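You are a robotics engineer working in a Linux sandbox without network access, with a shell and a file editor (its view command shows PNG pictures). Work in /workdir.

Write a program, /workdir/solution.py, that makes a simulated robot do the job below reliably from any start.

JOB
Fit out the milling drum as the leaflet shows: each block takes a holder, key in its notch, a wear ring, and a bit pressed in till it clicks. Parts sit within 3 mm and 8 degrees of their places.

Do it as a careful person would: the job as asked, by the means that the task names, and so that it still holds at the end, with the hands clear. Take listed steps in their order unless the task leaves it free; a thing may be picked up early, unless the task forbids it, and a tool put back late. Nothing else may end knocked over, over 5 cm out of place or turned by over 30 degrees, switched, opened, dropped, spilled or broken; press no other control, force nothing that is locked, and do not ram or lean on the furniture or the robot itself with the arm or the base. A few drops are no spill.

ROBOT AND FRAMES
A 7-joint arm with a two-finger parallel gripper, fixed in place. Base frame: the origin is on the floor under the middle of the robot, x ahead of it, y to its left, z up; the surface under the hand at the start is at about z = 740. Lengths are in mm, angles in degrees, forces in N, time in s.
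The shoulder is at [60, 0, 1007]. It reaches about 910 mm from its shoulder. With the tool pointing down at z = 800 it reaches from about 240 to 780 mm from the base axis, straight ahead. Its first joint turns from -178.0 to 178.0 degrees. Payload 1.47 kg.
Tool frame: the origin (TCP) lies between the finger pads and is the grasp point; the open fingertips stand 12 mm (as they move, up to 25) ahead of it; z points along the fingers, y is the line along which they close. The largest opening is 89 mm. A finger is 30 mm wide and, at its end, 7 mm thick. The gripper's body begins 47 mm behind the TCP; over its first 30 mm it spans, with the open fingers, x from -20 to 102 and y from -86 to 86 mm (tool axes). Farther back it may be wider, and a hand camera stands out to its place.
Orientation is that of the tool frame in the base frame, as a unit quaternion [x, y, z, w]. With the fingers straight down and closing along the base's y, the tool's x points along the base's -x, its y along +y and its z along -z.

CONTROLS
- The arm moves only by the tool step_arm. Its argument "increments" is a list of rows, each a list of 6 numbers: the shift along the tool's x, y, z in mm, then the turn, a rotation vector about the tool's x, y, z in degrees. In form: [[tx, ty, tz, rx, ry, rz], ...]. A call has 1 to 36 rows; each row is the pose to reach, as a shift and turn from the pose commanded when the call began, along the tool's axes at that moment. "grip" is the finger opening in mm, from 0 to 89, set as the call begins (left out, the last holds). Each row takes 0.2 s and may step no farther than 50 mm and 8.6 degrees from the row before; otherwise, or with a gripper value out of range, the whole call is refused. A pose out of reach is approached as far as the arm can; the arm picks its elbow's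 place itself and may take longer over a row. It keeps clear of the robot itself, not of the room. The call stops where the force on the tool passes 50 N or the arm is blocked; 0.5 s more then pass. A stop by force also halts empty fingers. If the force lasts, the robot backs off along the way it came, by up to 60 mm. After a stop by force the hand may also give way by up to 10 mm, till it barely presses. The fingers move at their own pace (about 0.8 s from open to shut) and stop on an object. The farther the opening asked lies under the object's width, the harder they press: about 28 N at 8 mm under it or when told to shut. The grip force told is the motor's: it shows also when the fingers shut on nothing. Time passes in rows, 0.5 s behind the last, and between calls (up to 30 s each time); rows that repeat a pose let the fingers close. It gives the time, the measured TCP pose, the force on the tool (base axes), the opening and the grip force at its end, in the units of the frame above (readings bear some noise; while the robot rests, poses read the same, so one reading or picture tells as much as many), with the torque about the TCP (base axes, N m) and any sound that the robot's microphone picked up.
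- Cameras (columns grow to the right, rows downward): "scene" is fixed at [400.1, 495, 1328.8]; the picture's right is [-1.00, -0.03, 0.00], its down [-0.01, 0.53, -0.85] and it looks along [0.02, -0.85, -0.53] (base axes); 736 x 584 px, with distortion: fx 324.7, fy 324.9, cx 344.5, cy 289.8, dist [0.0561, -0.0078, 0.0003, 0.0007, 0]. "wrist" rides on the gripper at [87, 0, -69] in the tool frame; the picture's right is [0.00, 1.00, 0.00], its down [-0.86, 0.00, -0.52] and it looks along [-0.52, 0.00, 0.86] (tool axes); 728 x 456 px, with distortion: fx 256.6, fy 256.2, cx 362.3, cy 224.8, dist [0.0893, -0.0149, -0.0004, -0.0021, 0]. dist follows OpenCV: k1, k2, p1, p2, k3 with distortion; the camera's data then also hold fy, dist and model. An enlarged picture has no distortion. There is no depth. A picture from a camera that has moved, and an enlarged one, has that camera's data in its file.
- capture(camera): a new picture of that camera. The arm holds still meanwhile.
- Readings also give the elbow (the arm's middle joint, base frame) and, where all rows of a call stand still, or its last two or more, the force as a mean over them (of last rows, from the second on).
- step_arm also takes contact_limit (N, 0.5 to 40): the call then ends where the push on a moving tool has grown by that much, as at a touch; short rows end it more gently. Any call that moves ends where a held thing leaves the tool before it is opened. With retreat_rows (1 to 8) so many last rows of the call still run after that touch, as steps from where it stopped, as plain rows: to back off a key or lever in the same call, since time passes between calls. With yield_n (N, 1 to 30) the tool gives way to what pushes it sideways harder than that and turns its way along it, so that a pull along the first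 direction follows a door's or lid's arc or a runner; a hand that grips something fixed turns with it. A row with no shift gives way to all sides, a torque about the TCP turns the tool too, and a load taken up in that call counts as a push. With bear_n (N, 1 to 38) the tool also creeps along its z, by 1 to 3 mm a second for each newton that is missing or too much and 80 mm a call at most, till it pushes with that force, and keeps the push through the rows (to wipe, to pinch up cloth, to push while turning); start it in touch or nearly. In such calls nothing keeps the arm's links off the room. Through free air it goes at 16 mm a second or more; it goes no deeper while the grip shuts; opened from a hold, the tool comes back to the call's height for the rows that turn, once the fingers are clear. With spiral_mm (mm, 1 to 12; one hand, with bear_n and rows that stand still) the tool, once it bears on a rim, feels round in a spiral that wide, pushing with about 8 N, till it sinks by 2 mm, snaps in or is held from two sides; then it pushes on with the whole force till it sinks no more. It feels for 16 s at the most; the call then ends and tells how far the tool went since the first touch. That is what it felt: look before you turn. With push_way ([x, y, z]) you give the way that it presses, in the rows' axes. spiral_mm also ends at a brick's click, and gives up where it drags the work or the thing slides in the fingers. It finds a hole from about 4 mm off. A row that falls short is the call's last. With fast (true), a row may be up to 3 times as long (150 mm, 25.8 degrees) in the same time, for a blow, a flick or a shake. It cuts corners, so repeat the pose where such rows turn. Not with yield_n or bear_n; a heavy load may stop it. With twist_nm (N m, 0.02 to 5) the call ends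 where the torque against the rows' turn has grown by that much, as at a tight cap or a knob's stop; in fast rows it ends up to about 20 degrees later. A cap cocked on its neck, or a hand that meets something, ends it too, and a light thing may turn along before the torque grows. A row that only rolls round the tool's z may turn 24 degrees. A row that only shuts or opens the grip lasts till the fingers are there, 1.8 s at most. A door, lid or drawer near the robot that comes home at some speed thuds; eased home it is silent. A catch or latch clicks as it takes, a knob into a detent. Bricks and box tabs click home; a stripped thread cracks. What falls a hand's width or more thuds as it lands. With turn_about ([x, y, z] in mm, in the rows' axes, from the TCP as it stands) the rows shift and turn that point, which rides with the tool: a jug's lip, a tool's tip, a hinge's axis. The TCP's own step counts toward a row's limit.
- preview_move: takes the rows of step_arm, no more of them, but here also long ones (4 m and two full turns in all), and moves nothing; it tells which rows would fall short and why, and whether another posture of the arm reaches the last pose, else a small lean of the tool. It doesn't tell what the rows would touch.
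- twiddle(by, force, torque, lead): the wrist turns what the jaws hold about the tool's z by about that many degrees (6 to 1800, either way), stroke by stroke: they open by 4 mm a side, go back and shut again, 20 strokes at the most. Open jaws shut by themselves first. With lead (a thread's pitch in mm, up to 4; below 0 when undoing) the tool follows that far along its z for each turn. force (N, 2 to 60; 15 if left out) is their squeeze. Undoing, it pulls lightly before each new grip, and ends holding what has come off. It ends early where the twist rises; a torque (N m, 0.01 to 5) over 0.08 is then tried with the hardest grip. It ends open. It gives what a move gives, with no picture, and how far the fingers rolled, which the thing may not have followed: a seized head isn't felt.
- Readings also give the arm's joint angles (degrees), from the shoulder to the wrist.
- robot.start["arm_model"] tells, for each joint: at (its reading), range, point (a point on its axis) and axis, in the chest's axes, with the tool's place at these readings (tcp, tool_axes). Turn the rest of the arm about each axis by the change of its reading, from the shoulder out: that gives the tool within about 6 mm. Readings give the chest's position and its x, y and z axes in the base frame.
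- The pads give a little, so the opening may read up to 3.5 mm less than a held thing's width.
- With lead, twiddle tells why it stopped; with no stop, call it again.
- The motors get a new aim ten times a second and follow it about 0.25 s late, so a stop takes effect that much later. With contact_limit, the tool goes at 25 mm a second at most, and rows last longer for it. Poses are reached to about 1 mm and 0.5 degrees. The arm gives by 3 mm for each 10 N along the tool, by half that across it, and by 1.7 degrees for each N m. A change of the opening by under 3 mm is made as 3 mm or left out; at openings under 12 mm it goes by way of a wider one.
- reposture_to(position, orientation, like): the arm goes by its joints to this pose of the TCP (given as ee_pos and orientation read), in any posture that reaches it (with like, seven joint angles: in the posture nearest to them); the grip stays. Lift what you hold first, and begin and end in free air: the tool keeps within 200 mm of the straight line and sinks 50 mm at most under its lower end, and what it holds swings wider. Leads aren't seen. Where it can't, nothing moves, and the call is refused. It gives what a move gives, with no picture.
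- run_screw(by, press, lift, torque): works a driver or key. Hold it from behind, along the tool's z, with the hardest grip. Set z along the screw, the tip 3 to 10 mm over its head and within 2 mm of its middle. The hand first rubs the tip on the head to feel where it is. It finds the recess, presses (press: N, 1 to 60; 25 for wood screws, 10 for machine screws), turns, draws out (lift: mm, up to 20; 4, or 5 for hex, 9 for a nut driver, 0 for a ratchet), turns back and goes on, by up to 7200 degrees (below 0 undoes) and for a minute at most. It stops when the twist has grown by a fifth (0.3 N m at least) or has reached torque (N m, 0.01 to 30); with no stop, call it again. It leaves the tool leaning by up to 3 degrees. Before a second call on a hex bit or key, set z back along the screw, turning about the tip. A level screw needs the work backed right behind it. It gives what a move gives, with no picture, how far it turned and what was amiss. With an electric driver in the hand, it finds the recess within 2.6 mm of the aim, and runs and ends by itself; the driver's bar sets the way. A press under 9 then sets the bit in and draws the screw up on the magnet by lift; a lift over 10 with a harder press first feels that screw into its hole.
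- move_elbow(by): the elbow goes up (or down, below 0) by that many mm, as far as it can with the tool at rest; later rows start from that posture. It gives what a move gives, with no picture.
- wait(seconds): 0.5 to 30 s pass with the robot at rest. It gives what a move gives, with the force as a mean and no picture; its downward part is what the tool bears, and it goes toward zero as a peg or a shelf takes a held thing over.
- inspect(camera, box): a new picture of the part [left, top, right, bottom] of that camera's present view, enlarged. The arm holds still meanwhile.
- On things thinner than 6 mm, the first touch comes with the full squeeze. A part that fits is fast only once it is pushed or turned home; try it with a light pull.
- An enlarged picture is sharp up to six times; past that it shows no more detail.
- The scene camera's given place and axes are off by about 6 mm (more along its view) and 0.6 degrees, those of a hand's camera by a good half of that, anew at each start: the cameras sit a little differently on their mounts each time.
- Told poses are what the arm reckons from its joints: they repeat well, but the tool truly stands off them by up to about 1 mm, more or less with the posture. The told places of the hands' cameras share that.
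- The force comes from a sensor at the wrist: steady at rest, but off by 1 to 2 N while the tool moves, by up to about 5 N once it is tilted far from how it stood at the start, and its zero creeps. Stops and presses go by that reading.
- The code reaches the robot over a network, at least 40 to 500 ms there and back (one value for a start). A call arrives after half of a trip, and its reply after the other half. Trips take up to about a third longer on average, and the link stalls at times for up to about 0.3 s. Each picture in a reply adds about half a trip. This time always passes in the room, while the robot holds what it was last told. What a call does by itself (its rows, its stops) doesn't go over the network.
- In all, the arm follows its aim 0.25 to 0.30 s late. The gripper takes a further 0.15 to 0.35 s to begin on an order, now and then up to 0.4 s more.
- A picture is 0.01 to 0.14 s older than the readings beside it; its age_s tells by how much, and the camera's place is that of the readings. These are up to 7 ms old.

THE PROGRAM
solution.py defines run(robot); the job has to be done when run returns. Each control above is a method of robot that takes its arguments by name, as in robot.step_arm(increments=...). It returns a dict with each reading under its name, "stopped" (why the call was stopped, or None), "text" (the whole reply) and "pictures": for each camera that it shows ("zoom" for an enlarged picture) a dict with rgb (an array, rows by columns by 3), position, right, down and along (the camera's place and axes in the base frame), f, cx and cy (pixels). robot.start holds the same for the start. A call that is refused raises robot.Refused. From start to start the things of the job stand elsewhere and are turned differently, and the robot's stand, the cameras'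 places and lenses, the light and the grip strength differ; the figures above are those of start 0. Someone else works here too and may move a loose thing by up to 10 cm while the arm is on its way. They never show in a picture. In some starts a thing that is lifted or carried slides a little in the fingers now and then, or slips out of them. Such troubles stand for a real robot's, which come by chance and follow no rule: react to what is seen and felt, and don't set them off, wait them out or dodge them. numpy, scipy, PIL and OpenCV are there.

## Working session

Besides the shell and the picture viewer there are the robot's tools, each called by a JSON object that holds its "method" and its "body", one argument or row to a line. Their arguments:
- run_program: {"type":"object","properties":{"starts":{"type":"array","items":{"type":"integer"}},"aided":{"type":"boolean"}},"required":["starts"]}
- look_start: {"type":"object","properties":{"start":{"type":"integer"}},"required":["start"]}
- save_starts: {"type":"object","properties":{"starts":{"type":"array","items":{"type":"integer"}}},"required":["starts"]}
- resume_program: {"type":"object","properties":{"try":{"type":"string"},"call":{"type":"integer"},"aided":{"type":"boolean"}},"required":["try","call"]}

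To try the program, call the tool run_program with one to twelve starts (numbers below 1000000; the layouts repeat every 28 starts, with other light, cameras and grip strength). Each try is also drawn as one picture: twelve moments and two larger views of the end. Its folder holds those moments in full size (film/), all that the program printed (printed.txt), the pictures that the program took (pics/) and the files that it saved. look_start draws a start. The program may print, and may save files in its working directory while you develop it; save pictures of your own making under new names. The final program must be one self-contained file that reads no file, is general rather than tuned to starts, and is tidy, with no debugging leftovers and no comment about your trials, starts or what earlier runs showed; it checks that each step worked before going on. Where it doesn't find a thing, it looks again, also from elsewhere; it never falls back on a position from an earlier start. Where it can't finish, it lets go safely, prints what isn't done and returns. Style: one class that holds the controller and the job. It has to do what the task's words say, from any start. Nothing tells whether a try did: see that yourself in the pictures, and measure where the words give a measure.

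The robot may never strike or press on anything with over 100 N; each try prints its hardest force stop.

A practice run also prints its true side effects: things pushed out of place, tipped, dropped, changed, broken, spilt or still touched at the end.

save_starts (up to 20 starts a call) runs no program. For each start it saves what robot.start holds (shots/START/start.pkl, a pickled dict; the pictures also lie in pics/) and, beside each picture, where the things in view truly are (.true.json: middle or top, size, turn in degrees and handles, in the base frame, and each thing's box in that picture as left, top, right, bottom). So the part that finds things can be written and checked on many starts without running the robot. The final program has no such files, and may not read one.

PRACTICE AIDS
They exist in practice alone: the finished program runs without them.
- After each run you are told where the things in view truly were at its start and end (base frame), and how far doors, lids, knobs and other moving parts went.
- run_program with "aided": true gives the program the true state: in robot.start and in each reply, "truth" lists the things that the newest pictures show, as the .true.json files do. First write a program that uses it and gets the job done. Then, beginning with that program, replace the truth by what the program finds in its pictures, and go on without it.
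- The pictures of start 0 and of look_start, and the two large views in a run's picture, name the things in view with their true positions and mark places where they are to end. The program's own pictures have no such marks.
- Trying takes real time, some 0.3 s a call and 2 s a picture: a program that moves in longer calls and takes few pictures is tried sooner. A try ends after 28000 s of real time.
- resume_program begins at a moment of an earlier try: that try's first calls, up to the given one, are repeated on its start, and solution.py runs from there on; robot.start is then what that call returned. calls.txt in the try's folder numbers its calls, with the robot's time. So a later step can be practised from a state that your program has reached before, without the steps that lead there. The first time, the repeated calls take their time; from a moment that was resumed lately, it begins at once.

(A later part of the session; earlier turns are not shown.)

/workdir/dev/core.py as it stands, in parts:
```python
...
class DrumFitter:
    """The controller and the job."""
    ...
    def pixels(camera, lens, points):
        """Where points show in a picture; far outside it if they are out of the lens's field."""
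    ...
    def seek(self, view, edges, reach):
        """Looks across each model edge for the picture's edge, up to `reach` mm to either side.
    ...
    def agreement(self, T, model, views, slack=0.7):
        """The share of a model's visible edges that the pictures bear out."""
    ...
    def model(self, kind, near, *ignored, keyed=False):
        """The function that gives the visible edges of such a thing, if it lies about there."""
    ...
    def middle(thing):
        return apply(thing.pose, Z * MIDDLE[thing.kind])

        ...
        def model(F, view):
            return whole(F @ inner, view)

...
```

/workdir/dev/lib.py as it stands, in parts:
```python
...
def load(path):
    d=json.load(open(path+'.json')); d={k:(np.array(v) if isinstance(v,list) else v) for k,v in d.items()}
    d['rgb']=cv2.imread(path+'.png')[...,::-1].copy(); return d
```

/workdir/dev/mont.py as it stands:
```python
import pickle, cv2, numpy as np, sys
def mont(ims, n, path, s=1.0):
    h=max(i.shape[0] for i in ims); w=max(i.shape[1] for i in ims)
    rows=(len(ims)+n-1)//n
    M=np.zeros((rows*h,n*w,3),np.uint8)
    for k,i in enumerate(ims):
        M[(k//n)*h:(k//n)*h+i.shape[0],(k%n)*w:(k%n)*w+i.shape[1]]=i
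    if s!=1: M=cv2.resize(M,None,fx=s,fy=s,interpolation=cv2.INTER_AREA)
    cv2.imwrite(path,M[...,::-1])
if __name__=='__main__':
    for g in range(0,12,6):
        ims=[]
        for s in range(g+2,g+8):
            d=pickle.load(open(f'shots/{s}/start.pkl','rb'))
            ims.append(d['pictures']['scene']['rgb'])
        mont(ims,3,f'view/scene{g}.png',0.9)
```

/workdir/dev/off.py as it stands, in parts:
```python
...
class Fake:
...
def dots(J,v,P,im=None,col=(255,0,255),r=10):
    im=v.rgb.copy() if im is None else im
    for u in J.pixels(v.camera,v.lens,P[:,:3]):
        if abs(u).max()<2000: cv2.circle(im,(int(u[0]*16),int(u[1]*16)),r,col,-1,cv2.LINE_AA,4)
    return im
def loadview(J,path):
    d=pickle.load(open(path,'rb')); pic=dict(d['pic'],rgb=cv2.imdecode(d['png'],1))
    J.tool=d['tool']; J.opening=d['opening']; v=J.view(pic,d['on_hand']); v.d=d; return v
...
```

```bash
cd /workdir/dev; cat p7_hand.py; cat dbg.py off.py s.py
```

```text
    # ------------------------------------------------------------ looking at one part

    @staticmethod
    def middle(thing):
        return apply(thing.pose, Z * MIDDLE[thing.kind])

    def refit(self, thing, views, reaches=(4, 3, 2, 1.5, 1), stiffness=0.0):
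        """Refines a part's pose in these pictures; returns how well they bear it out."""
        model = self.model(thing.kind, self.middle(thing), thing, keyed=thing.keyed)
        T = self.fit(thing.pose, model, views, reaches, stiffness + np.r_[np.zeros(5), not thing.keyed])
        mark = self.agreement(T, model, views)
        self.note('refit', thing.kind, mark, inverse(thing.pose) @ T)
        if mark > SURE:
            thing.pose = self.settled(thing.kind, T)
        return mark

    def examine(self, thing):
        """Looks closely at a loose part for its exact pose, and for a holder's key."""
        views = self.close_look(self.middle(thing), 3 if thing.kind == 'holder' else 2)
        thing.keyed = False
        if self.refit(thing, views) < GOOD:
            model = self.model(thing.kind, self.middle(thing), thing)
            T, mark = self.second_thoughts(thing.kind, thing.pose, model, views)
            self.note('second thoughts', mark, inverse(thing.pose) @ T)
            if mark < SURE:
                raise Lost(f"the {thing.kind} isn't where it was", thing)
            thing.pose = self.settled(thing.kind, T)
        if thing.kind == 'holder':
            for _ in range(3):
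                self.find_key(thing, views)
                guess = thing.pose[:3, 0]
                views += self.close_look(self.middle(thing), 1, facing=guess + 0.5 * Z)
                if self.refit(thing, views[-1:], (1,), 1e3) < FAINT:
                    raise Lost("the holder isn't where it was", thing)
                lead = self.find_key(thing, views)
                self.note('key', lead, angle(guess, thing.pose[:3, 0]))
                if lead > 5 and angle(guess, thing.pose[:3, 0]) < 45:
                    break
            else:
                raise Lost("couldn't make out the holder's key", thing)
            thing.keyed = True
            self.refit(thing, views, (2, 1.5, 1, 1))
        thing.examined = True

    def look_in_hand(self, view):
        """Measures how the part sits in the fingers; returns how far it has slid or turned."""
        thing = self.held
        T = self.tool @ thing.in_hand
        start = frame(apply(T, Z * MIDDLE[thing.kind]), T[:3, 2], np.cross(self.tool[:3, 1], T[:3, 2]))
        inner = inverse(start) @ T
        whole = self.model(thing.kind, start[:3, 3], thing, keyed=thing.keyed)

        def model(F, view):
            return whole(F @ inner, view)

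        reaches, stiffness = (3, 2, 1.5, 1, 0.7, 0.7), [0.1, 0.3, 0.1, 3, 0.05, 0.3]
        F, mark = self.best_fit(start @ pose(np.outer((0, -5, 5), Z)), model, [view], reaches, stiffness)
        for pitches in (np.arange(-30, 31, 10), np.outer(np.arange(40, 131, 10), (1, -1)).ravel()):
            if mark < GOOD + 0.05:
                starts = [pose(self.tool[:3, :3] @ (x, 0, z)) @ start @ spin(Y, pitch)
                          for x, z, pitch in product((-12, -6, 0, 6, 12), (-6, 0, 6, 12, 18), pitches)]
                F, mark = max((F, mark), self.best_fit(starts, model, [view], (4,) + reaches, stiffness),
                              key=lambda found: found[1])
        slide = inverse(start) @ F
        self.note('in hand', mark, slide)
        self.show(view, model(F, view))
        if mark < SURE + 0.08:
            raise Trouble(f"couldn't make out the {thing.kind} in the fingers")
        thing.in_hand = inverse(self.tool) @ F @ inner
        return max(np.linalg.norm(slide[:3, 3]), np.linalg.norm(turn_of(slide)))

    def look_at_seat(self, view, block):
        """The shift by which the place for the held part lies off its reckoned place."""
        held, face = self.held, self.drum @ BLOCKS[block]
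        hiding = placed(self.tool @ held.in_hand, SHAPES[held.kind] + SHAPES['key'] * held.keyed) + [
            s for t in self.things if t.block not in (None, block) for s in placed(t.pose, SHAPES[t.kind])]
        below = [(self.model(t.kind, face[:3, 3], t), inverse(face) @ t.pose)
                 for t in self.things if t.block == block]

        def model(F, view):
            edges = np.vstack([whole(F @ inner, view) for whole, inner in below]
                              or [self.drum_edges(F @ inverse(BLOCKS[block]), view)])
            edges = edges[np.linalg.norm(edges[:, :3] - F[:3, 3], axis=1) < 70]
            return edges[self.in_sight(view, edges[:, :3], hiding, -0.5)]

        F = self.fit(face, model, [view], (3, 2, 1.5, 1, 0.7), [0.5, 0.5, 3, 300, 300, 300])
        mark = self.agreement(F, model, [view])
        self.note('seat', mark, inverse(face) @ F)
        self.show(view, model(F, view))
        return F @ inverse(face) if mark > SURE else np.eye(4)

    def show(self, *a):
        pass

    # ------------------------------------------------------------ taking and putting down

    def spare_opening(self, tool, way, width, solids):
        """The widest opening round a part of this width that the things beside it allow."""
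        path = pose(np.outer([0, 12, 30], way)) @ tool
        for opening in (width + 24, width + 18, width + 13):
            points = self.hand_points(opening)
            if min(gap(apply(path, points), solids).min() - 3,
                   apply(tool, points)[:, 2].min() - self.bench - 1) > 0:
                return opening
        return width + 8

    def approach(self, plan, way):
        """Takes the hand to 55 mm short of the plan's grip, and returns that grip's present pose."""
        thing = plan.thing
        goal = thing.pose @ plan.grip
        self.travel(pose(55 * way) @ goal, then=goal)
        view = self.photograph(apply(thing.pose, SURFACE[thing.kind] * (1.6, 1.6, 1)))
        in_view = len(self.model(thing.kind, self.middle(thing), thing)(thing.pose, view)) > 25
        if in_view and self.refit(thing, [view], (3, 2, 1.5, 1), np.r_[2, 2, 2, 3, 3, 3]) < FAINT:
            self.mishaps.append(goal)
            raise Lost(f"the {thing.kind} isn't where it was", thing)
        return thing.pose @ plan.grip

    def take(self, plan):
        """Grips a part and lifts it a little."""
        thing = plan.thing
        goal = thing.pose @ plan.grip
        way = way_out(goal)
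        opening = self.spare_opening(goal, way, plan.width, self.obstacles(thing))
        self.set_grip(opening)
        goal = self.approach(plan, way)
        self.follow([pose(40 * way) @ goal, goal], 5, contact_limit=4)
        self.note('down', inverse(goal) @ self.tool, self.reply['stopped'])
        arrived, thing.examined = self.offset(goal) < 2.5, False
        if arrived:
            self.set_grip(0)
            self.note('grip', self.opening, plan.width, self.reply['force'])
        if not arrived or not (-1.6 if thing.keyed else -4) < self.opening - plan.width < 1.5:
            self.mishaps.append(goal)
            self.set_grip(opening)
            self.follow([pose(55 * way) @ goal], 8)
            raise Trouble(f"the fingers didn't get a true hold of the {thing.kind}")
        thing.in_hand = inverse(self.tool) @ thing.pose
        thing.in_hand[1, 3] += (inverse(plan.grip) - thing.in_hand)[1] @ (0, 0, MIDDLE[thing.kind], 1)
        thing.width, self.held = self.opening, thing
        self.follow([pose(self.lift()) @ self.tool], 6)
        self.note('lift', self.opening, self.reply['force'], self.reply['stopped'])

    def lift(self):
        """The shift that frees the held part: up, along a bore, or aslant from under a ledge."""
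        T, solids = self.tool @ self.held.in_hand, self.obstacles()
        if T[2, 2] > 0.7 and gap(T[None, :3, 3], solids)[0] < -3:
            return 50 * T[:3, 2]
        ways = np.vstack([Z] + [Z + level(np.arange(0, 360, 45)) * slant for slant in (0.4, 0.8)])
        path = pose(np.multiply.outer([15, 30, 45, 60, 75], ways)) @ self.tool
        room = self.room(path, self.moving_points(), solids, 8).min(0)
        room[np.isinf(self.postures(path[-1], self.joints)[1])] -= 20
        return 30 * Z if room[0] > 0 else 75 * ways[room.argmax()]

    def let_go(self, way):
        """Opens the fingers and draws the hand back."""
        thing, self.held = self.held, None
        thing.pose = self.tool @ thing.in_hand
        self.set_grip(self.spare_opening(self.tool, way, self.opening + 2, self.obstacles(thing)))
        self.follow([pose(way * 55) @ self.tool], 10)

    def view_of_held(self, *more):
        thing = self.held
        return self.photograph(np.vstack([apply(self.tool @ thing.in_hand, (
            SURFACE[thing.kind] * (1.3, 1.3, 1.15) - 8 * Z)), *more]))

    def lower(self, goal):
        """Lowers the held part till it rests on something, and leaves it there."""
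        self.follow([goal], 2, contact_limit=3)
        self.note('lowered', inverse(goal) @ self.tool, self.reply['stopped'])
        self.let_go(way_out(self.tool))

    def put_down(self, plan):
        """Puts the held part down on the bench."""
        thing = self.held
        self.travel(pose(Z * 30) @ plan.goal @ inverse(thing.in_hand), then=plan.goal @ plan.grip)
        self.look_in_hand(self.view_of_held())
        goal = plan.goal @ inverse(thing.in_hand)
        self.follow([pose(Z * 12) @ goal], 10)
        self.lower(pose(Z * -4) @ goal)

    def shove(self, plan):
        """Pushes a part over the bench with the shut fingers."""
        thing = plan.thing
        self.set_grip(0)
        goal = self.approach(plan, Z)
        self.follow([pose(Z * 35) @ goal, goal], 4, contact_limit=3)
        self.note('down', inverse(goal) @ self.tool, self.reply['stopped'])
        if self.offset(goal) < 2.5:
            self.follow([pose(plan.way * (plan.length + 5)) @ goal], 3, contact_limit=7)
            self.note('shoved', (self.tool - goal)[:3, 3].round(), self.reply['force'], self.reply['stopped'])
        gone = (self.tool - goal)[:3, 3] @ plan.way - 5
        if gone < 10:
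            self.mishaps.append(goal)
        thing.pose, thing.examined = pose(plan.way * max(gone, 0)) @ thing.pose, False
        back = pose(plan.way * -2.5 * (gone > 0)) @ self.tool
        self.follow([back, pose(Z * 55) @ back], 8)

    # ------------------------------------------------------------ fitting

    def held_at(self, seat, height, roll=0.0):
        """The tool pose that has the held part this far out of its seat."""
        return seat @ pose(Z * height, Z * roll) @ inverse(self.held.in_hand)

    def short_of(self, seat):
        """How far the held part still stands out of its seat."""
        return (inverse(seat) @ self.tool @ self.held.in_hand)[2, 3]

    def line_up(self, seat, block):
        """Brings the held part just before its seat; returns the seat as measured there."""
        thing, hover = self.held, TRAVEL[self.held.kind] + 16
        for _ in range(3):
            self.travel(self.held_at(seat, hover),
                        then=self.held_at(seat, overhang(thing.kind, inverse(thing.in_hand))))
            view = self.view_of_held(apply(seat, barrel((32, TRAVEL[thing.kind]))))
            slid = self.look_in_hand(view)
            if thing.keyed and abs(self.opening - thing.width) > 1.5:
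                raise Trouble('the holder rolled in the fingers')
            if slid < 4.5:
                return self.look_at_seat(view, block) @ seat
            seats, costs = self.fittings(thing, block, inverse(thing.in_hand)[None],
                                         np.array([self.opening]))
            if costs[0] == np.inf:
                break
            seat = seats[0]
        raise Trouble(f'the {thing.kind} slid too far in the fingers')

    def slide_in(self, seat):
        """Slides the held part into its seat by feel; returns whether it is safe to let go of."""
        kind = self.held.kind
        entry, end = TRAVEL[kind], overhang(kind, inverse(self.held.in_hand)) - 3
        self.follow([self.held_at(seat, entry + 7)], 5)
        met = self.follow([self.held_at(seat, end)], 1.5, contact_limit=7)
        self.note('in', inverse(seat) @ self.tool @ self.held.in_hand, self.reply['force'])
        if met and self.short_of(seat) > entry - 3.5:
            way = -seat[:3, 2] @ self.tool[:3, :3]
            self.read(self.robot.step_arm(increments=[[0.0] * 6], bear_n=8, spiral_mm=5,
                                          push_way=way.tolist()))
            self.note('spiral', inverse(seat) @ self.tool @ self.held.in_hand, self.reply['stopped'])
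            seat = seat @ pose((inverse(seat) @ self.tool @ self.held.in_hand)[:3, 3] * (1, 1, 0))
            if self.short_of(seat) > entry - 3.5:
                return False
        if kind == 'bit':
            met = self.follow([self.held_at(seat, end - 4)], 1.2, contact_limit=26, yield_n=2) or met
            self.note('push', inverse(seat) @ self.tool @ self.held.in_hand, end + 3, self.reply['force'], self.clicked())
            return bool(met or self.clicked()) and self.short_of(seat) < RETAINED + 2
        if self.short_of(seat) > 1.5:
            self.follow([self.held_at(seat, end)], 1.5, contact_limit=12, yield_n=2)
            self.note('on', inverse(seat) @ self.tool @ self.held.in_hand, self.reply['force'])
        rest = self.short_of(seat)
        if kind == 'holder' and 5 < rest < 16:
            # The key rests on the block's face: feel to both sides for the notch.
            for roll in np.outer(np.arange(3, 25, 3), (1, -1)).ravel():
                self.follow([self.held_at(seat, rest + 3, roll)], 2)
                self.follow([self.held_at(seat, end, roll)], 1.5, contact_limit=6)
                self.note('notch', roll, self.short_of(seat))
                if self.short_of(seat) < rest - 3:
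                    self.follow([self.held_at(seat, end, roll)], 1.5, contact_limit=10, yield_n=2)
                    break
        return self.short_of(seat) < 2

    def clicked(self):
        return any(word in ' '.join(self.sounds) for word in ('snap', 'click'))

    def fit_held(self, plan, block):
        """Puts the held part into its seat and lets go of it."""
        thing, axis = self.held, plan.goal[:3, 2]
        try:
            for _ in range(3):
                seat = self.line_up(plan.goal, block)
                self.sounds.clear()
                if self.slide_in(seat):
                    break
                self.follow([pose(axis * (TRAVEL[thing.kind] + 16 - self.short_of(seat))) @ self.tool], 5)
            else:
                raise Trouble(f"the {thing.kind} wouldn't go into its seat")
        except Lost:
            if np.linalg.norm((thing.pose - plan.goal)[:3, 3]) > 110:
                raise
            self.set_grip(50)
            self.follow([pose(axis * 55) @ self.tool], 10)
            thing.block, thing.home, self.sound_up_to = block, False, None
            return self.check_fitted([thing])
        self.let_go(axis)
        thing.block, thing.home = block, thing.kind != 'bit' or self.clicked()
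        view = self.photograph(apply(thing.pose, SURFACE[thing.kind] * (1.5, 1.5, 1)))
        if self.refit(thing, [view], (3, 2, 1.5, 1), np.r_[1, 1, 2, 1, 1, 1]) < SURE:
            self.check_fitted([thing])
        elif thing.home:
            thing.pose = plan.goal

    def press(self, thing):
        """Pushes a bit home with the shut fingertips, till it clicks."""
        seat = self.seat('bit', thing.block)
        axis, tip = seat[:3, 2], apply(thing.pose, Z * 97)
        left = (tip - apply(seat, Z * 97)) @ axis
        # The tip sags towards the notch, so the fingertips' long side should run that way.
        rolls, leans = np.arange(0, 360, 30), np.array([0, -12, 12, -24, 24])[:, None]
        tools = (frame(tip, axis, seat[:3, 0]) @ spin(Z, rolls) @ spin(Y, 180 + leans)
                 @ pose(-Z * fingertip(0)))
        costs = (self.rate(pose(-left * axis) @ tools, 0, axis, self.obstacles(thing), left + 25)
                 + np.abs(leans) / 8 + 2 * np.abs(level(rolls)[:, 1]))
        start = tools.reshape(-1, 4, 4)[costs.argmin()]
        goal = pose(-left * axis) @ start
        self.travel(pose(25 * axis) @ start, then=goal)
        self.set_grip(0)
        self.sounds.clear()
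        for limit in (25, 40, 40):
            self.follow([pose(-15 * axis) @ goal], 1.8, contact_limit=limit, yield_n=1.5)
            short = (self.tool - goal)[:3, 3] @ axis
            self.note('press', short, self.sounds, self.reply['force'], inverse(goal) @ self.tool)
            if self.clicked() or short < -4:
                break
            self.follow([pose(8 * axis) @ self.tool], 4)
        self.follow([pose(25 * axis) @ start], 10)
        if self.clicked():
            thing.pose, thing.home = seat, True
        else:
            self.mishaps.append(goal)
            self.check_fitted([thing])
import sys, pickle, time, os, copy
sys.path.insert(0,'/workdir/dev')
from core import *
np.set_printoptions(suppress=True,precision=2,linewidth=170)
class Count:
    def __init__(s,r,n=0): s.r=r; s.start=r.start; s.Refused=r.Refused; s.n=n
    def __getattr__(s,k):
        f=getattr(s.r,k)
        def g(**a):
            s.n+=1; return f(**a)
        return g
def fmt(x):
    if isinstance(x,np.ndarray) and x.shape==(4,4): return f'{x[:3,3].round(1)}{turn_of(x).round(1)}'
    if isinstance(x,(float,np.floating)): return f'{x:.2f}'
    if isinstance(x,SimpleNamespace):
        d=-x.grip[2,:3]; t=x.thing
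        return f"{x.act} {t.kind} at {t.pose[:3,3].round()} tilt {angle(t.pose[:3,2],Z):.0f} cost {x.cost:.1f} pitch {np.degrees(np.arctan2(d[0],d[2])):.0f} "+(f"w{x.width:.0f} goal {x.goal[:3,3].round()} {x.goal[2,2]:.1f}" if x.act!='shove' else f"{(x.way*x.length).round()}")
    return str(x)[:60]
class Rec(DrumFitter):
    nview=0; quiet=('try',)
    def __init__(s,robot,state=None):
        if state is None: super().__init__(Count(robot))
        else:
            s.__dict__.update(pickle.load(open(state,'rb'))); s.robot=Count(robot,s.calls); s.read(robot.start)
    def checkpoint(s,tag=''):
        s.calls=s.robot.n; d={k:v for k,v in s.__dict__.items() if k not in('robot','reply')}
        pickle.dump(d,open(f'state{s.calls:03d}.pkl','wb')); s.log(f'== state {s.calls} {tag} t={s.reply["t"]:.0f}')
    def note(s,*a):
        s.log(f'[{s.robot.n} v{s.nview}]',*map(fmt,a))
    def log(s,*a):
        with open('log.txt','a') as f: print(*a,file=f)
    def recover(s,t):
        s.log(f'[{s.robot.n} v{s.nview}] !!!',t); super().recover(t)
    def read(s,r):
        if r.get('heard') and hasattr(s,'drum'): s.log(f'[{s.robot.n}] heard',r['heard'])
        if r.get('stopped') and 'as much as was asked' not in r['stopped']: s.log(f'[{s.robot.n}] STOP',r['stopped'][:110])
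        return super().read(r)
    def show(s,v,P):
        im=getattr(v,'drawn',None)
        if im is None: im=v.drawn=v.rgb.copy()
        for u in s.pixels(v.camera,v.lens,P[:,:3]):
            if abs(u).max()<2000: cv2.circle(im,(int(u[0]*16),int(u[1]*16)),16,(255,0,255),-1,cv2.LINE_AA,4)
        cv2.imwrite(f'show{v.n:03d}.png',im[...,::-1])
    def view(s,picture,on_hand=True):
        v=super().view(picture,on_hand)
        s.nview+=1; v.n=s.nview
        ok,buf=cv2.imencode('.png',picture['rgb'])
        pickle.dump(dict(pic={k:x for k,x in picture.items() if k!='rgb'},png=buf,tool=s.tool,opening=s.opening,mount=s.mount,drum=s.drum,on_hand=on_hand,
            things=[SimpleNamespace(**{k:x for k,x in vars(t).items() if k!='views'}) for t in s.things],held=[t is s.held for t in s.things]),open(f'v{s.nview:03d}.pkl','wb'))
        return v
import pickle, json, sys, time, glob
sys.path.insert(0,'/workdir/dev')
from core import *
from mont import mont
np.set_printoptions(suppress=True,precision=2,linewidth=170)
class Fake:
    class Refused(Exception): pass
    def __init__(s,n): s.start=pickle.load(open(f'/workdir/shots/{n%28}/start.pkl','rb'))
def truth(n):
    T={}
    for c in ['scene','wrist']:
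        for t in json.load(open(f'/workdir/shots/{n%28}/pics/000_{c}.true.json'))['things']:
            T[(t['name'],tuple(t['centre']))]=t
    return list(T.values())
def dots(J,v,P,im=None,col=(255,0,255),r=10):
    im=v.rgb.copy() if im is None else im
    for u in J.pixels(v.camera,v.lens,P[:,:3]):
        if abs(u).max()<2000: cv2.circle(im,(int(u[0]*16),int(u[1]*16)),r,col,-1,cv2.LINE_AA,4)
    return im
def loadview(J,path):
    d=pickle.load(open(path,'rb')); pic=dict(d['pic'],rgb=cv2.imdecode(d['png'],1))
    J.tool=d['tool']; J.opening=d['opening']; v=J.view(pic,d['on_hand']); v.d=d; return v
def survey(n):
    D=[d for d in sorted(glob.glob(f'/workdir/runs/01[0-3]_start{n}')) if len(glob.glob(d+'/v*.pkl'))>8][-1]
    F=sorted(glob.glob(D+'/v*.pkl')); J=DrumFitter(Fake(n)); d=pickle.load(open(F[-1],'rb')); J.mount=d['mount']; J.drum=d['drum']; J.bench=J.drum[2,3]
    vs=[loadview(J,f) for f in F[1:]]
    J.raw=[v for v in vs if 'dist' in v.lens]; vs=[v for v in vs if 'dist' not in v.lens]
    J.calib=vs[:-5]; J.row=vs[-5:]; return J
def mosaic(J,views,s=1.0,z=10,xr=(480,-260),yr=(640,-640)):
    B,A=np.meshgrid(np.arange(*yr,-s),np.arange(*xr,-s)); P=apply(J.drum,np.stack([A,B,0*A+z],-1).reshape(-1,3)).reshape(*A.shape,3)
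    out=np.zeros(A.shape+(3,)); best=np.full(A.shape,1e9)
    for v in views:
        c=J.sample(v,v.rgb.astype('f4'),P); d=np.linalg.norm(P-v.camera[:3,3],axis=-1)+(500 if 'dist' in v.lens else 0)
        m=np.isfinite(c[...,0])&(d<best); out[m]=c[m]; best[m]=d[m]
    return out.astype('u1')
def record(n):
    D=[d for d in sorted(glob.glob(f'/workdir/runs/*_start{n}')) if glob.glob(d+'/rec.pkl')][-1]
    rec=pickle.load(open(D+'/rec.pkl','rb')); J=DrumFitter(Fake(n)); f=lambda k:f'{D}/v{k:03d}.pkl'
    d=pickle.load(open(f(rec['row'][-1]),'rb')); J.mount=d['mount']; J.drum=d['drum']; J.bench=J.drum[2,3]
    J.calib=[loadview(J,f(k)) for k in rec['calib']]; J.row=[loadview(J,f(k)) for k in rec['row']]
    J.close=[(T,[loadview(J,f(k)) for k in ks]) for T,ks in rec['close']]; J.raw=[]
    return J
def scene(n):
    import os
    J=record(n); f=f'/workdir/dev/cache/{n}.pkl'
    if os.path.exists(f): J.things=pickle.load(open(f,'rb'))
    else:
        J.find_things(J.row+J.calib[1:]); os.makedirs('/workdir/dev/cache',exist_ok=True); pickle.dump(J.things,open(f,'wb'))
    return J
def state(run,call):
    n=int(run.split('start')[1]); J=DrumFitter(Fake(n)); J.__dict__.update(pickle.load(open(f'/workdir/runs/{run}/state{call:03d}.pkl','rb'))); return J
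"""anomaly summary: s.py RUN [start ...]"""
import sys,glob,re
import numpy as np
def nums(x): return [float(v) for v in re.findall(r'-?\d+\.?\d*',x)]
for d in sorted(glob.glob(f'/workdir/runs/{sys.argv[1]}_start*'),key=lambda d:int(d.split('start')[1])):
    if sys.argv[2:] and d.split('start')[1] not in sys.argv[2:]: continue
    print('#',d.split('/')[-1]); plan=plan0=''; st=''
    for l in open(d+'/log.txt'):
        l=re.sub(r'\[ +','[',re.sub(r' +',' ',l.rstrip())); w=l.split('] ',1)[-1]; n=nums(w); bad=False
        if l.startswith('=='): st=l.split()[2]; continue
        k=w.split()[0]
        if k=='plan': plan=plan0=l; bad=not w.startswith('plan fit') or float(re.search(r'cost (\S+)',w)[1])>7
        elif k=='try': bad=False
        elif k=='found': bad=any(n)
        elif k=='refit': bad=n[0]<0.45 or abs(np.array(n[1:4])).max()>3
        elif k=='key': bad=len(n)==2 and (n[0]<15 or n[1]>10)
        elif k=='down': bad='None' not in w
        elif k=='grip': bad=abs(n[0]-n[1])>1.5
        elif k=='lift': bad='None' not in w or np.hypot(n[1],n[2])>4
        elif w.startswith('in hand'): bad=n[0]<0.6 or abs(np.array(n[1:])).max()>3
        elif k=='seat': bad=abs(np.array(n[1:])).max()>1.5
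        elif k=='in': bad=not(-3<n[2]<1.2 or 'bit' in plan0 and n[2]<22)
        elif k=='push': bad='True' not in w
        elif k=='heard': bad=w!='heard snap'
        elif k=='press': bad='snap' not in w
        elif k=='check': bad=n[1]<0.6 or abs(np.array(n[2:5])).max()>2.7
        elif k=='lowered': bad=abs(n[2])>5 or 'None' in w
        else: bad=True
        if bad:
            if plan and plan!=l: print('   (',st,plan[:110],')')
            print(l[:150]); plan=''
```

```bash
cd /workdir/dev; python3 s.py 022; cat t16.py t17.py vv.py
```

```text
# 022_start3
[48 v20] key 0.33 138.00
[52 v21] key 6.42 138.00
[56 v22] key 9.43 0.00
   ( 105 [87 v29] plan fit holder at [419. 240. 741.] tilt 0 cost 0.6 pitch 0 w44 goal [633. 60. 829.] 0.9 )
[119 v35] refit holder 0.25 [0.5 -0.7 -0.9][-0.5 0.2 -0. ]
[119 v35] second thoughts 0.25 [-3.3 0.5 3.1][0.6 -0.4 -0. ]
[119 v35] !!! the holder isn't where it was
[141 v41] short [-2. 2.1 4.6][-0.2 0.2 0.3] [38. 60. 3. 42. 19. 75. -2.]
[185 v50] plan shift holder at [863. 320. 763.] tilt 90 cost 19.9 pitch 60 w49 goal [547. 406. 762.] 0.0
[194 v51] short [282.9 -17.8 166.1][5.8 2. 19.7] [32. 73. -9. 39. -17. 41. 76.]
[194 v51] !!! the arm didn't get where it was sent (no clear way)
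[194 v51] short [-152.1 279.9 -8.2][-61. 18. 118.6] [32. 73. -9. 39. -17. 41. 76.]
[194 v51] short [-257.2 169.1 -69.6][-79.8 21.9 141.9] [32. 73. -9. 39. -17. 41. 76.]
[194 v51] short [204.3 -174.5 201.3][21. -2. -6.] [32. 73. -9. 39. -17. 41. 76.]
[195 v51] lowered [26.9 -13.8 -45.5][0. 0.1 -0. ] stopped in row 9: the force on the tool changed by as much a
# 022_start18
[83 v27] plan shift holder at [537. 379. 824.] tilt 171 cost 12.2 pitch -150 w44 goal [460. -378. 763.] 0.0
[97 v29] in hand 0.80 [-4.7 -0. 22.9][0.3 90. -0.3]
[99 v29] lowered [-6.4 -0.9 -15.8][0.2 -0.5 0.4] stopped in row 2: the force on the tool changed by as much a
[115 v32] refit holder 0.16 [1.1 1. 1.3][-0.9 -0.2 -0. ]
[115 v32] second thoughts 0.26 [-40.9 -36.8 56.3][-51.1 70.8 15.9]
[115 v32] !!! the holder isn't where it was
   ( 161 [142 v40] plan fit holder at [407. -428. 741.] tilt 0 cost 0.6 pitch 15 w44 goal [534. 109. 829.] 0.9 )
[161 v43] !!! found no way to take a holder
[184 v51] key 31.72 15.00
   ( 217 [217 v58] plan fit holder at [282. 533. 741.] tilt 0 cost 0.6 pitch 15 w44 goal [469. 269. 847.] 0.8 )
[230 v60] in hand 0.59 [0.1 -0. -0.4][0. 0.2 -0. ]
   ( 289 [289 v72] plan fit ring at [353. -287. 740.] tilt 0 cost 0.9 pitch 0 w44 goal [505. 109. 900.] 0.9 )
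[305 v74] in [-0.6 -0.1 2.3][0.3 0.1 -0.1] [-0.6, -0.2, 0.4]
[306 v74] on [-0.5 0. 2.2][-0.1 0.1 -0.3] [-0.4, -0.2, 0.2]
[309 v75] in hand 0.76 [-1.6 -0.3 1.2][-0. -8.8 0. ]
[316 v76] in [-0.5 -0.1 5.4][0.1 0.2 -0.4] [-0.5, -0.8, 0.1]
[317 v76] spiral [0.6 -1.8 -2.5][0.2 0.3 -2.2] None
   ( 325 [325 v79] plan fit ring at [333. 60. 740.] tilt 1 cost 4.6 pitch 0 w44 goal [466. 189. 908.] 0.9 )
[337 v81] in [0.1 0.5 1.4][-0. -0.2 0.3] [-0.8, -0.4, 0.4]
[340 v82] !!! found no way to take a ring
[351 v86] !!! found no way to take a ring
[360 v90] !!! found no way to take a ring
[369 v94] !!! found no way to take a ring
[378 v98] !!! found no way to take a ring
[387 v102] !!! found no way to take a ring
[412 v112] refit bit 0.31 [-1.8 -0. -0.2][1.5 2.6 -0. ]
[412 v112] second thoughts 0.78 [1.4 -6.4 0. ][-1.2 -0.1 -159.9]
   ( 440 [440 v117] plan fit bit at [423. -139. 759.] tilt 90 cost 3.7 pitch 75 w38 goal [518. 109. 868.] 0.9 )
[456 v119] in [-0.3 -1.4 24.8][-0.3 0.3 -0.1] [1.0, -1.1, -6.3]
[457 v119] push [-0.6 -1.9 3.4][-2.2 0.7 0.1] 2.77 [-6.7, -2.2, 8.8] False
# 022_start20
   ( 45 [45 v20] plan fit holder at [629. 207. 740.] tilt 0 cost 0.4 pitch 0 w44 goal [564. -69. 814.] 1.0 )
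[58 v22] in hand 0.57 [0.2 0.2 -0.2][-0. -0. 0.]
[60 v22] in [-0.1 0.4 3.7][0. -0. 0.] [-0.6, 0.0, -4.6]
[61 v22] on [-0.2 0.3 3.7][0. -0. 0.] [-1.1, 0.0, -5.0]
[64 v23] in hand 0.61 [1.4 0.9 -4.7][-0. 0.2 -0. ]
   ( 118 [118 v36] plan fit holder at [349. 166. 740.] tilt 0 cost 1.6 pitch 30 w44 goal [501. 91. 839.] 0.9 )
[129] STOP stopped in row 4: the held thing left the tool; the commanded pose is now the measured one
[129 v37] short [-38. -121. -44.3][-8.6 -5.2 -72.3] [49. -16. 0. 137. -28. 75. -52.]
[129 v37] !!! the arm didn't get where it was sent (stopped in row 4: the held thing left the tool; the commanded pose is now the measured one)
   ( 236 [236 v63] plan fit ring at [380. -261. 740.] tilt 1 cost 0.5 pitch 0 w44 goal [542. -69. 888.] 1.0 )
[246 v65] in hand 0.79 [2.1 0.3 -1.7][-0. -3.8 -0. ]
[309 v78] plan shift bit at [475. -196. 748.] tilt 76 cost 5.5 pitch 90 w38 goal [452. -575. 758.] 0.0
   ( 373 [373 v91] plan fit bit at [702. -231. 740.] tilt 0 cost 1.3 pitch 0 w38 goal [552. -69. 855.] 1.0 )
[386 v93] in hand 0.62 [-0.9 -0.1 0.3][-0. -3.3 0. ]
[388 v93] in [0.1 0.3 40. ][0.2 -0.1 0.1] [-0.8, 0.4, -2.5]
[389] STOP stopped in row 1: it sank and bears again, or is held from two sides; the commanded pose is now the measured o
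[389 v93] spiral [-0.7 0.4 20.3][0.1 0.6 -0.2] stopped in row 1: it sank and bears again, or is held from t
[390 v93] push [0.4 -0.6 3.5][0.1 0.5 -0.2] 2.96 [-0.6, 0.0, 9.6] False
   ( 421 [404 v96] plan fit bit at [596. -315. 739.] tilt 1 cost 1.7 pitch 15 w38 goal [517. 11. 868.] 0.9 )
[431 v101] refit bit 0.18 [1. -1.2 -2.5][-0.9 -2.7 0. ]
[431 v101] second thoughts 0.73 [-6.6 1.5 -1.9][1.6 -0.6 -18.6]
# 022_start27
[42 v19] refit holder 0.35 [-0.1 -0.4 -0.7][-0.1 -0.3 -0. ]
[42 v19] second thoughts 0.35 [0. -0.4 -0.6][-0. -0.3 -0. ]
[42 v19] !!! the holder isn't where it was
   ( 123 [105 v34] plan fit holder at [302. 164. 741.] tilt 0 cost 1.8 pitch 15 w44 goal [483. 110. 828.] 0.9 )
[139 v41] key 27.39 21.00
[174 v48] plan shift holder at [412. 411. 752.] tilt 69 cost 11.8 pitch 90 w44 goal [529. -417. 762.] 0.0
[189 v50] lowered [-0.8 0.1 -5.1][0. -0.1 0.1] stopped in row 8: the force on the tool changed by as much a
[204 v53] refit holder 0.80 [4.9 2.8 0.3][0.1 -0.1 -0. ]
[209 v54] key 25.19 18.00
   ( 253 [253 v63] plan fit ring at [613. -16. 740.] tilt 2 cost 0.9 pitch 0 w44 goal [492. 30. 888.] 1.0 )
[265 v65] in hand 0.77 [0.6 0.4 -0.7][0.1 -3.7 -0. ]
[324 v78] plan shift bit at [261. 73. 756.] tilt 86 cost 7.4 pitch 90 w38 goal [402. -516. 759.] 0.0
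   ( 352 [352 v82] plan fit ring at [314. 26. 741.] tilt 1 cost 6.7 pitch 0 w44 goal [375. 270. 911.] 0.8 )
[361 v83] short [187. -203.6 104.4][-48. -7.3 -158. ] [6. -24. 0. 173. 1. 31. 5.]
[361 v83] !!! the arm didn't get where it was sent (no clear way)
[361 v83] short [-169.3 409.3 68.5][0.6 -0.8 -129.3] [6. -24. 0. 173. 1. 31. 5.]
[361 v83] short [-350.3 266. 68.4][0.6 -0.6 -99.3] [6. -24. 0. 173. 1. 31. 5.]
[361 v83] short [-435.4 51.5 68.4][0.7 -0.4 -69.3] [6. -24. 0. 173. 1. 31. 5.]
[362 v83] lowered [0.3 -0.4 -26. ][0. 0. 0.] stopped in row 18: the force on the tool changed by as much
from off import *
from dbg import fmt
J=state('021_start27',374); p=J.choose('ring',3); print(fmt(p)); t=p.thing
J.tool=pose(30*Z)@t.pose@p.grip; J.joints=np.array([28,-20,-3,167,-27,39,-133.]); J.joints=J.postures(J.tool[None],J.joints)[0][0]; J.opening=37.5
t.in_hand=inverse(p.grip); J.held=t; goal=pose(30*Z)@p.goal@p.grip; like=J.postures((p.goal@p.grip)[None])[0][0]; print(J.joints,like)
pts=np.vstack([J.hand_points(J.opening,2),apply(t.in_hand,SURFACE['bit'])]); S=J.obstacles(); print(J.room(np.array([J.tool,goal]),pts,S))
for h in np.arange(820,1160,30):
    up,dn=J.raised(J.tool,h,J.joints),J.raised(goal,h,like)
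    if up is None or dn is None: print(h,up is None,dn is None); continue
    path=J.forward(np.linspace(up[1],dn[1],30))[0]; r=J.room(path,pts,S); print(h,(up[0]-J.tool)[:3,3].round(),r.min().round(),r.argmin(),path[:,2,3].min().round(),up[1].round(),dn[1].round())
from off import *
from dbg import fmt
for run,call,kind,b in (('021_start18',447,'bit',3),('021_start18',387,'bit',1),('021_start20',424,'bit',0),('021_start27',156,'holder',2),('021_start27',237,'holder',3),('020_start11',177,'holder',3),('020_start11',108,'holder',2)):
    J=state(run,call); J.mishaps=[]; t0=time.time(); p=J.choose(kind,b); print(fmt(p),overhang(kind,p.grip).round(1),inverse(p.grip)[:3,3].round(),round(time.time()-t0,1))
"""vv.py RUNDIR ncol scale n... : montage of recorded views"""
import sys,pickle,cv2,os
sys.path.insert(0,'/workdir/dev')
from mont import mont
D=sys.argv[1]; D=D if D.startswith('/') else '/workdir/runs/'+D; ims=[]
for n in sys.argv[4:]:
    n=int(n); f=f'{D}/show{n:03d}.png'
    im=cv2.imread(f)[...,::-1].copy() if os.path.exists(f) else cv2.imdecode(pickle.load(open(f'{D}/v{n:03d}.pkl','rb'))['png'],1)
    s=float(sys.argv[3]); im=cv2.resize(im,None,fx=s,fy=s,interpolation=cv2.INTER_AREA); cv2.putText(im,str(n),(5,22),0,0.7,(255,0,255),2); ims.append(im)
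mont(ims,int(sys.argv[2]),'/workdir/view/a.png')
```

```bash
cd /workdir/dev; cat > t18.py <<'E'
"""draw the model of nearest thing in views: t18.py RUN kind n..."""
from off import *
run=sys.argv[1]; kind=sys.argv[2]; n=int(run.split('start')[1]); J=DrumFitter(Fake(n)); ims=[]
for k in sys.argv[3:]:
    d=pickle.load(open(f'/workdir/runs/{run}/v{int(k):03d}.pkl','rb')); J.mount=d['mount']; J.drum=d['drum']; J.bench=J.drum[2,3]; J.things=d['things']
    v=loadview(J,f'/workdir/runs/{run}/v{int(k):03d}.pkl')
    c=np.array(v.rgb.shape[1::-1])/2
    t=min([t for t in J.things if t.kind==kind],key=lambda t:np.linalg.norm(J.pixels(v.camera,v.lens,J.middle(t)[None])[0]-c))
    m=J.model(kind,J.middle(t),t,keyed=t.keyed); E=m(t.pose,v); e=J.seek(v,E,1.4)
    print(k,len(E),J.agreement(t.pose,m,[v]),e.pixel,v.rgb.shape,np.linalg.norm(v.camera[:3,3]-J.middle(t)).round(), v.rgb.mean())
    im=dots(J,v,e.points[e.clear>0.5],col=(0,255,0),r=16); im=dots(J,v,e.points[e.clear<=0.5],im,r=16); ims.append(im)
mont(ims,2,'/workdir/view/a.png')
E
python3 t18.py 022_start3 holder 33 34 35 20
```

```text
33 148 0.5889577555037657 0.21527691742587796 (453, 728, 3) 202.0 89.81236000937987
34 148 0.06983187352756744 0.22628441193116472 (453, 728, 3) 202.0 76.22301364933816
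35 148 0.048385471462529084 0.2265925908339443 (453, 728, 3) 203.0 75.66429844989447
20 136 0.662805435636183 0.2594556264161441 (453, 728, 3) 272.0 77.12210820820093
```

View /workdir/view/a.png

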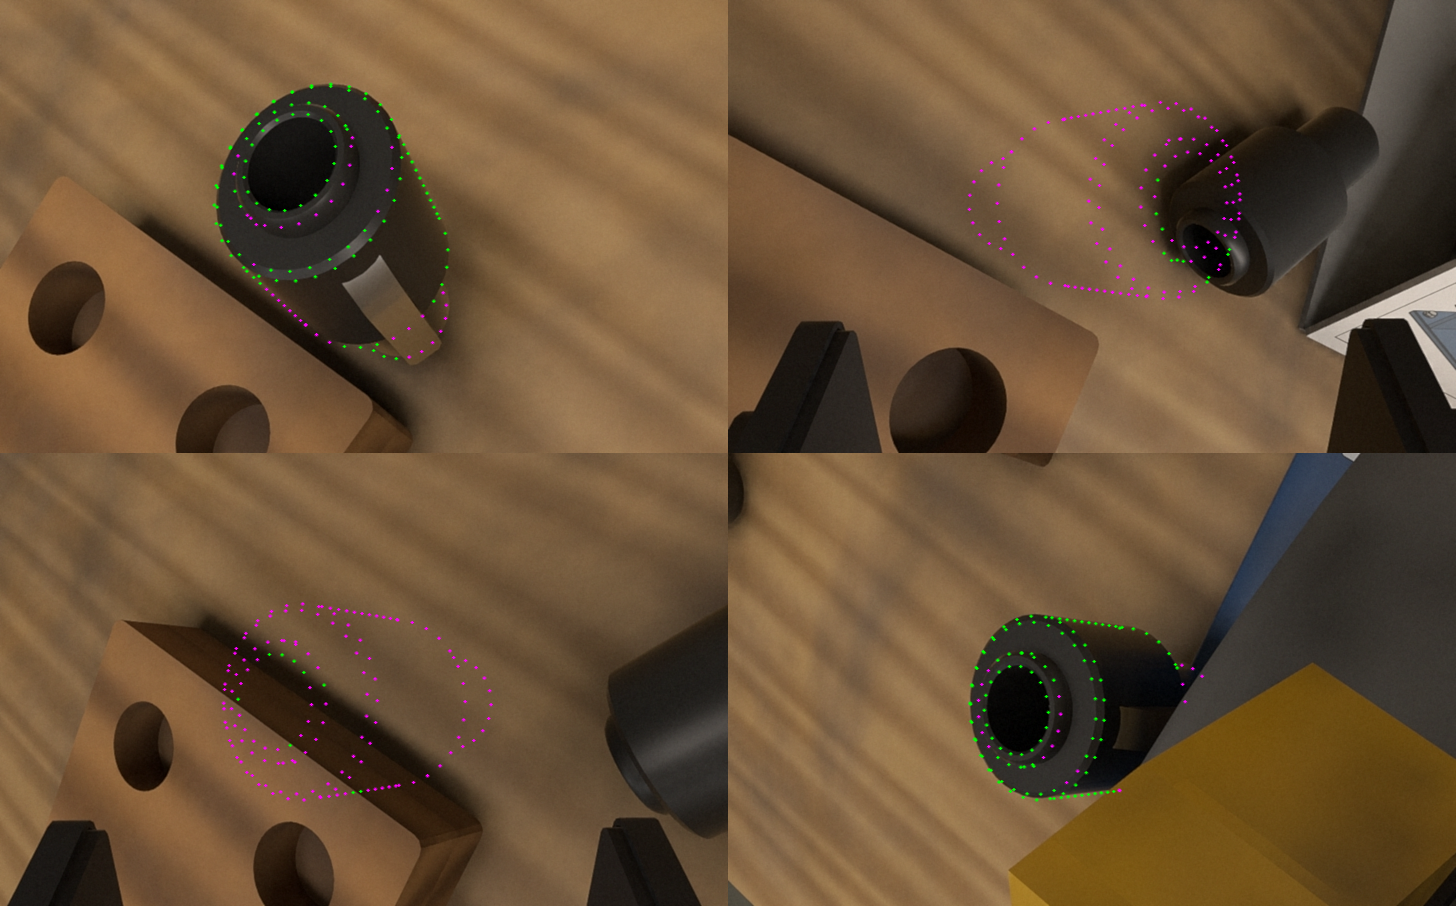

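```bash
cd /workdir/dev; python3 t18.py 022_start27 holder 17 18 19; sed -n 108,122p ../runs/022_start3/calls.txt | cut -c1-200; sed -n 30,44p ../runs/022_start27/calls.txt | cut -c1-200; ls ../runs/022_start27 | grep -v '^v\|^state\|^show'
```

```text
17 148 0.675351682768669 0.22536358391912023 (453, 728, 3) 197.0 95.34429707525734
18 148 0.09770966680304048 0.24883911023330613 (453, 728, 3) 198.0 83.22556279261578
19 146 0.1282746573292527 0.22492364269542048 (453, 728, 3) 198.0 71.93209292547041
108 175.5 s step_arm
109 175.6 s inspect
110 177.4 s step_arm
111 179.2 s reposture_to
112 180.9 s reposture_to
113 181.8 s step_arm
114 181.9 s inspect
115 183.7 s step_arm
116 186.2 s reposture_to
117 187.8 s reposture_to
118 189.4 s step_arm
119 189.5 s inspect
120 192.0 s step_arm
121 194.4 s reposture_to
122 194.5 s inspect
30 44.4 s inspect
31 45.8 s reposture_to
32 46.0 s inspect
33 47.7 s reposture_to
34 47.9 s inspect
35 65.5 s reposture_to
36 67.9 s reposture_to
37 69.6 s step_arm
38 69.8 s inspect
39 72.2 s reposture_to
40 72.3 s inspect
41 74.2 s reposture_to
42 74.4 s inspect
43 76.9 s step_arm
44 78.5 s reposture_to
calls.txt
film
film.png
log.txt
pics
printed.txt
solution.py
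```

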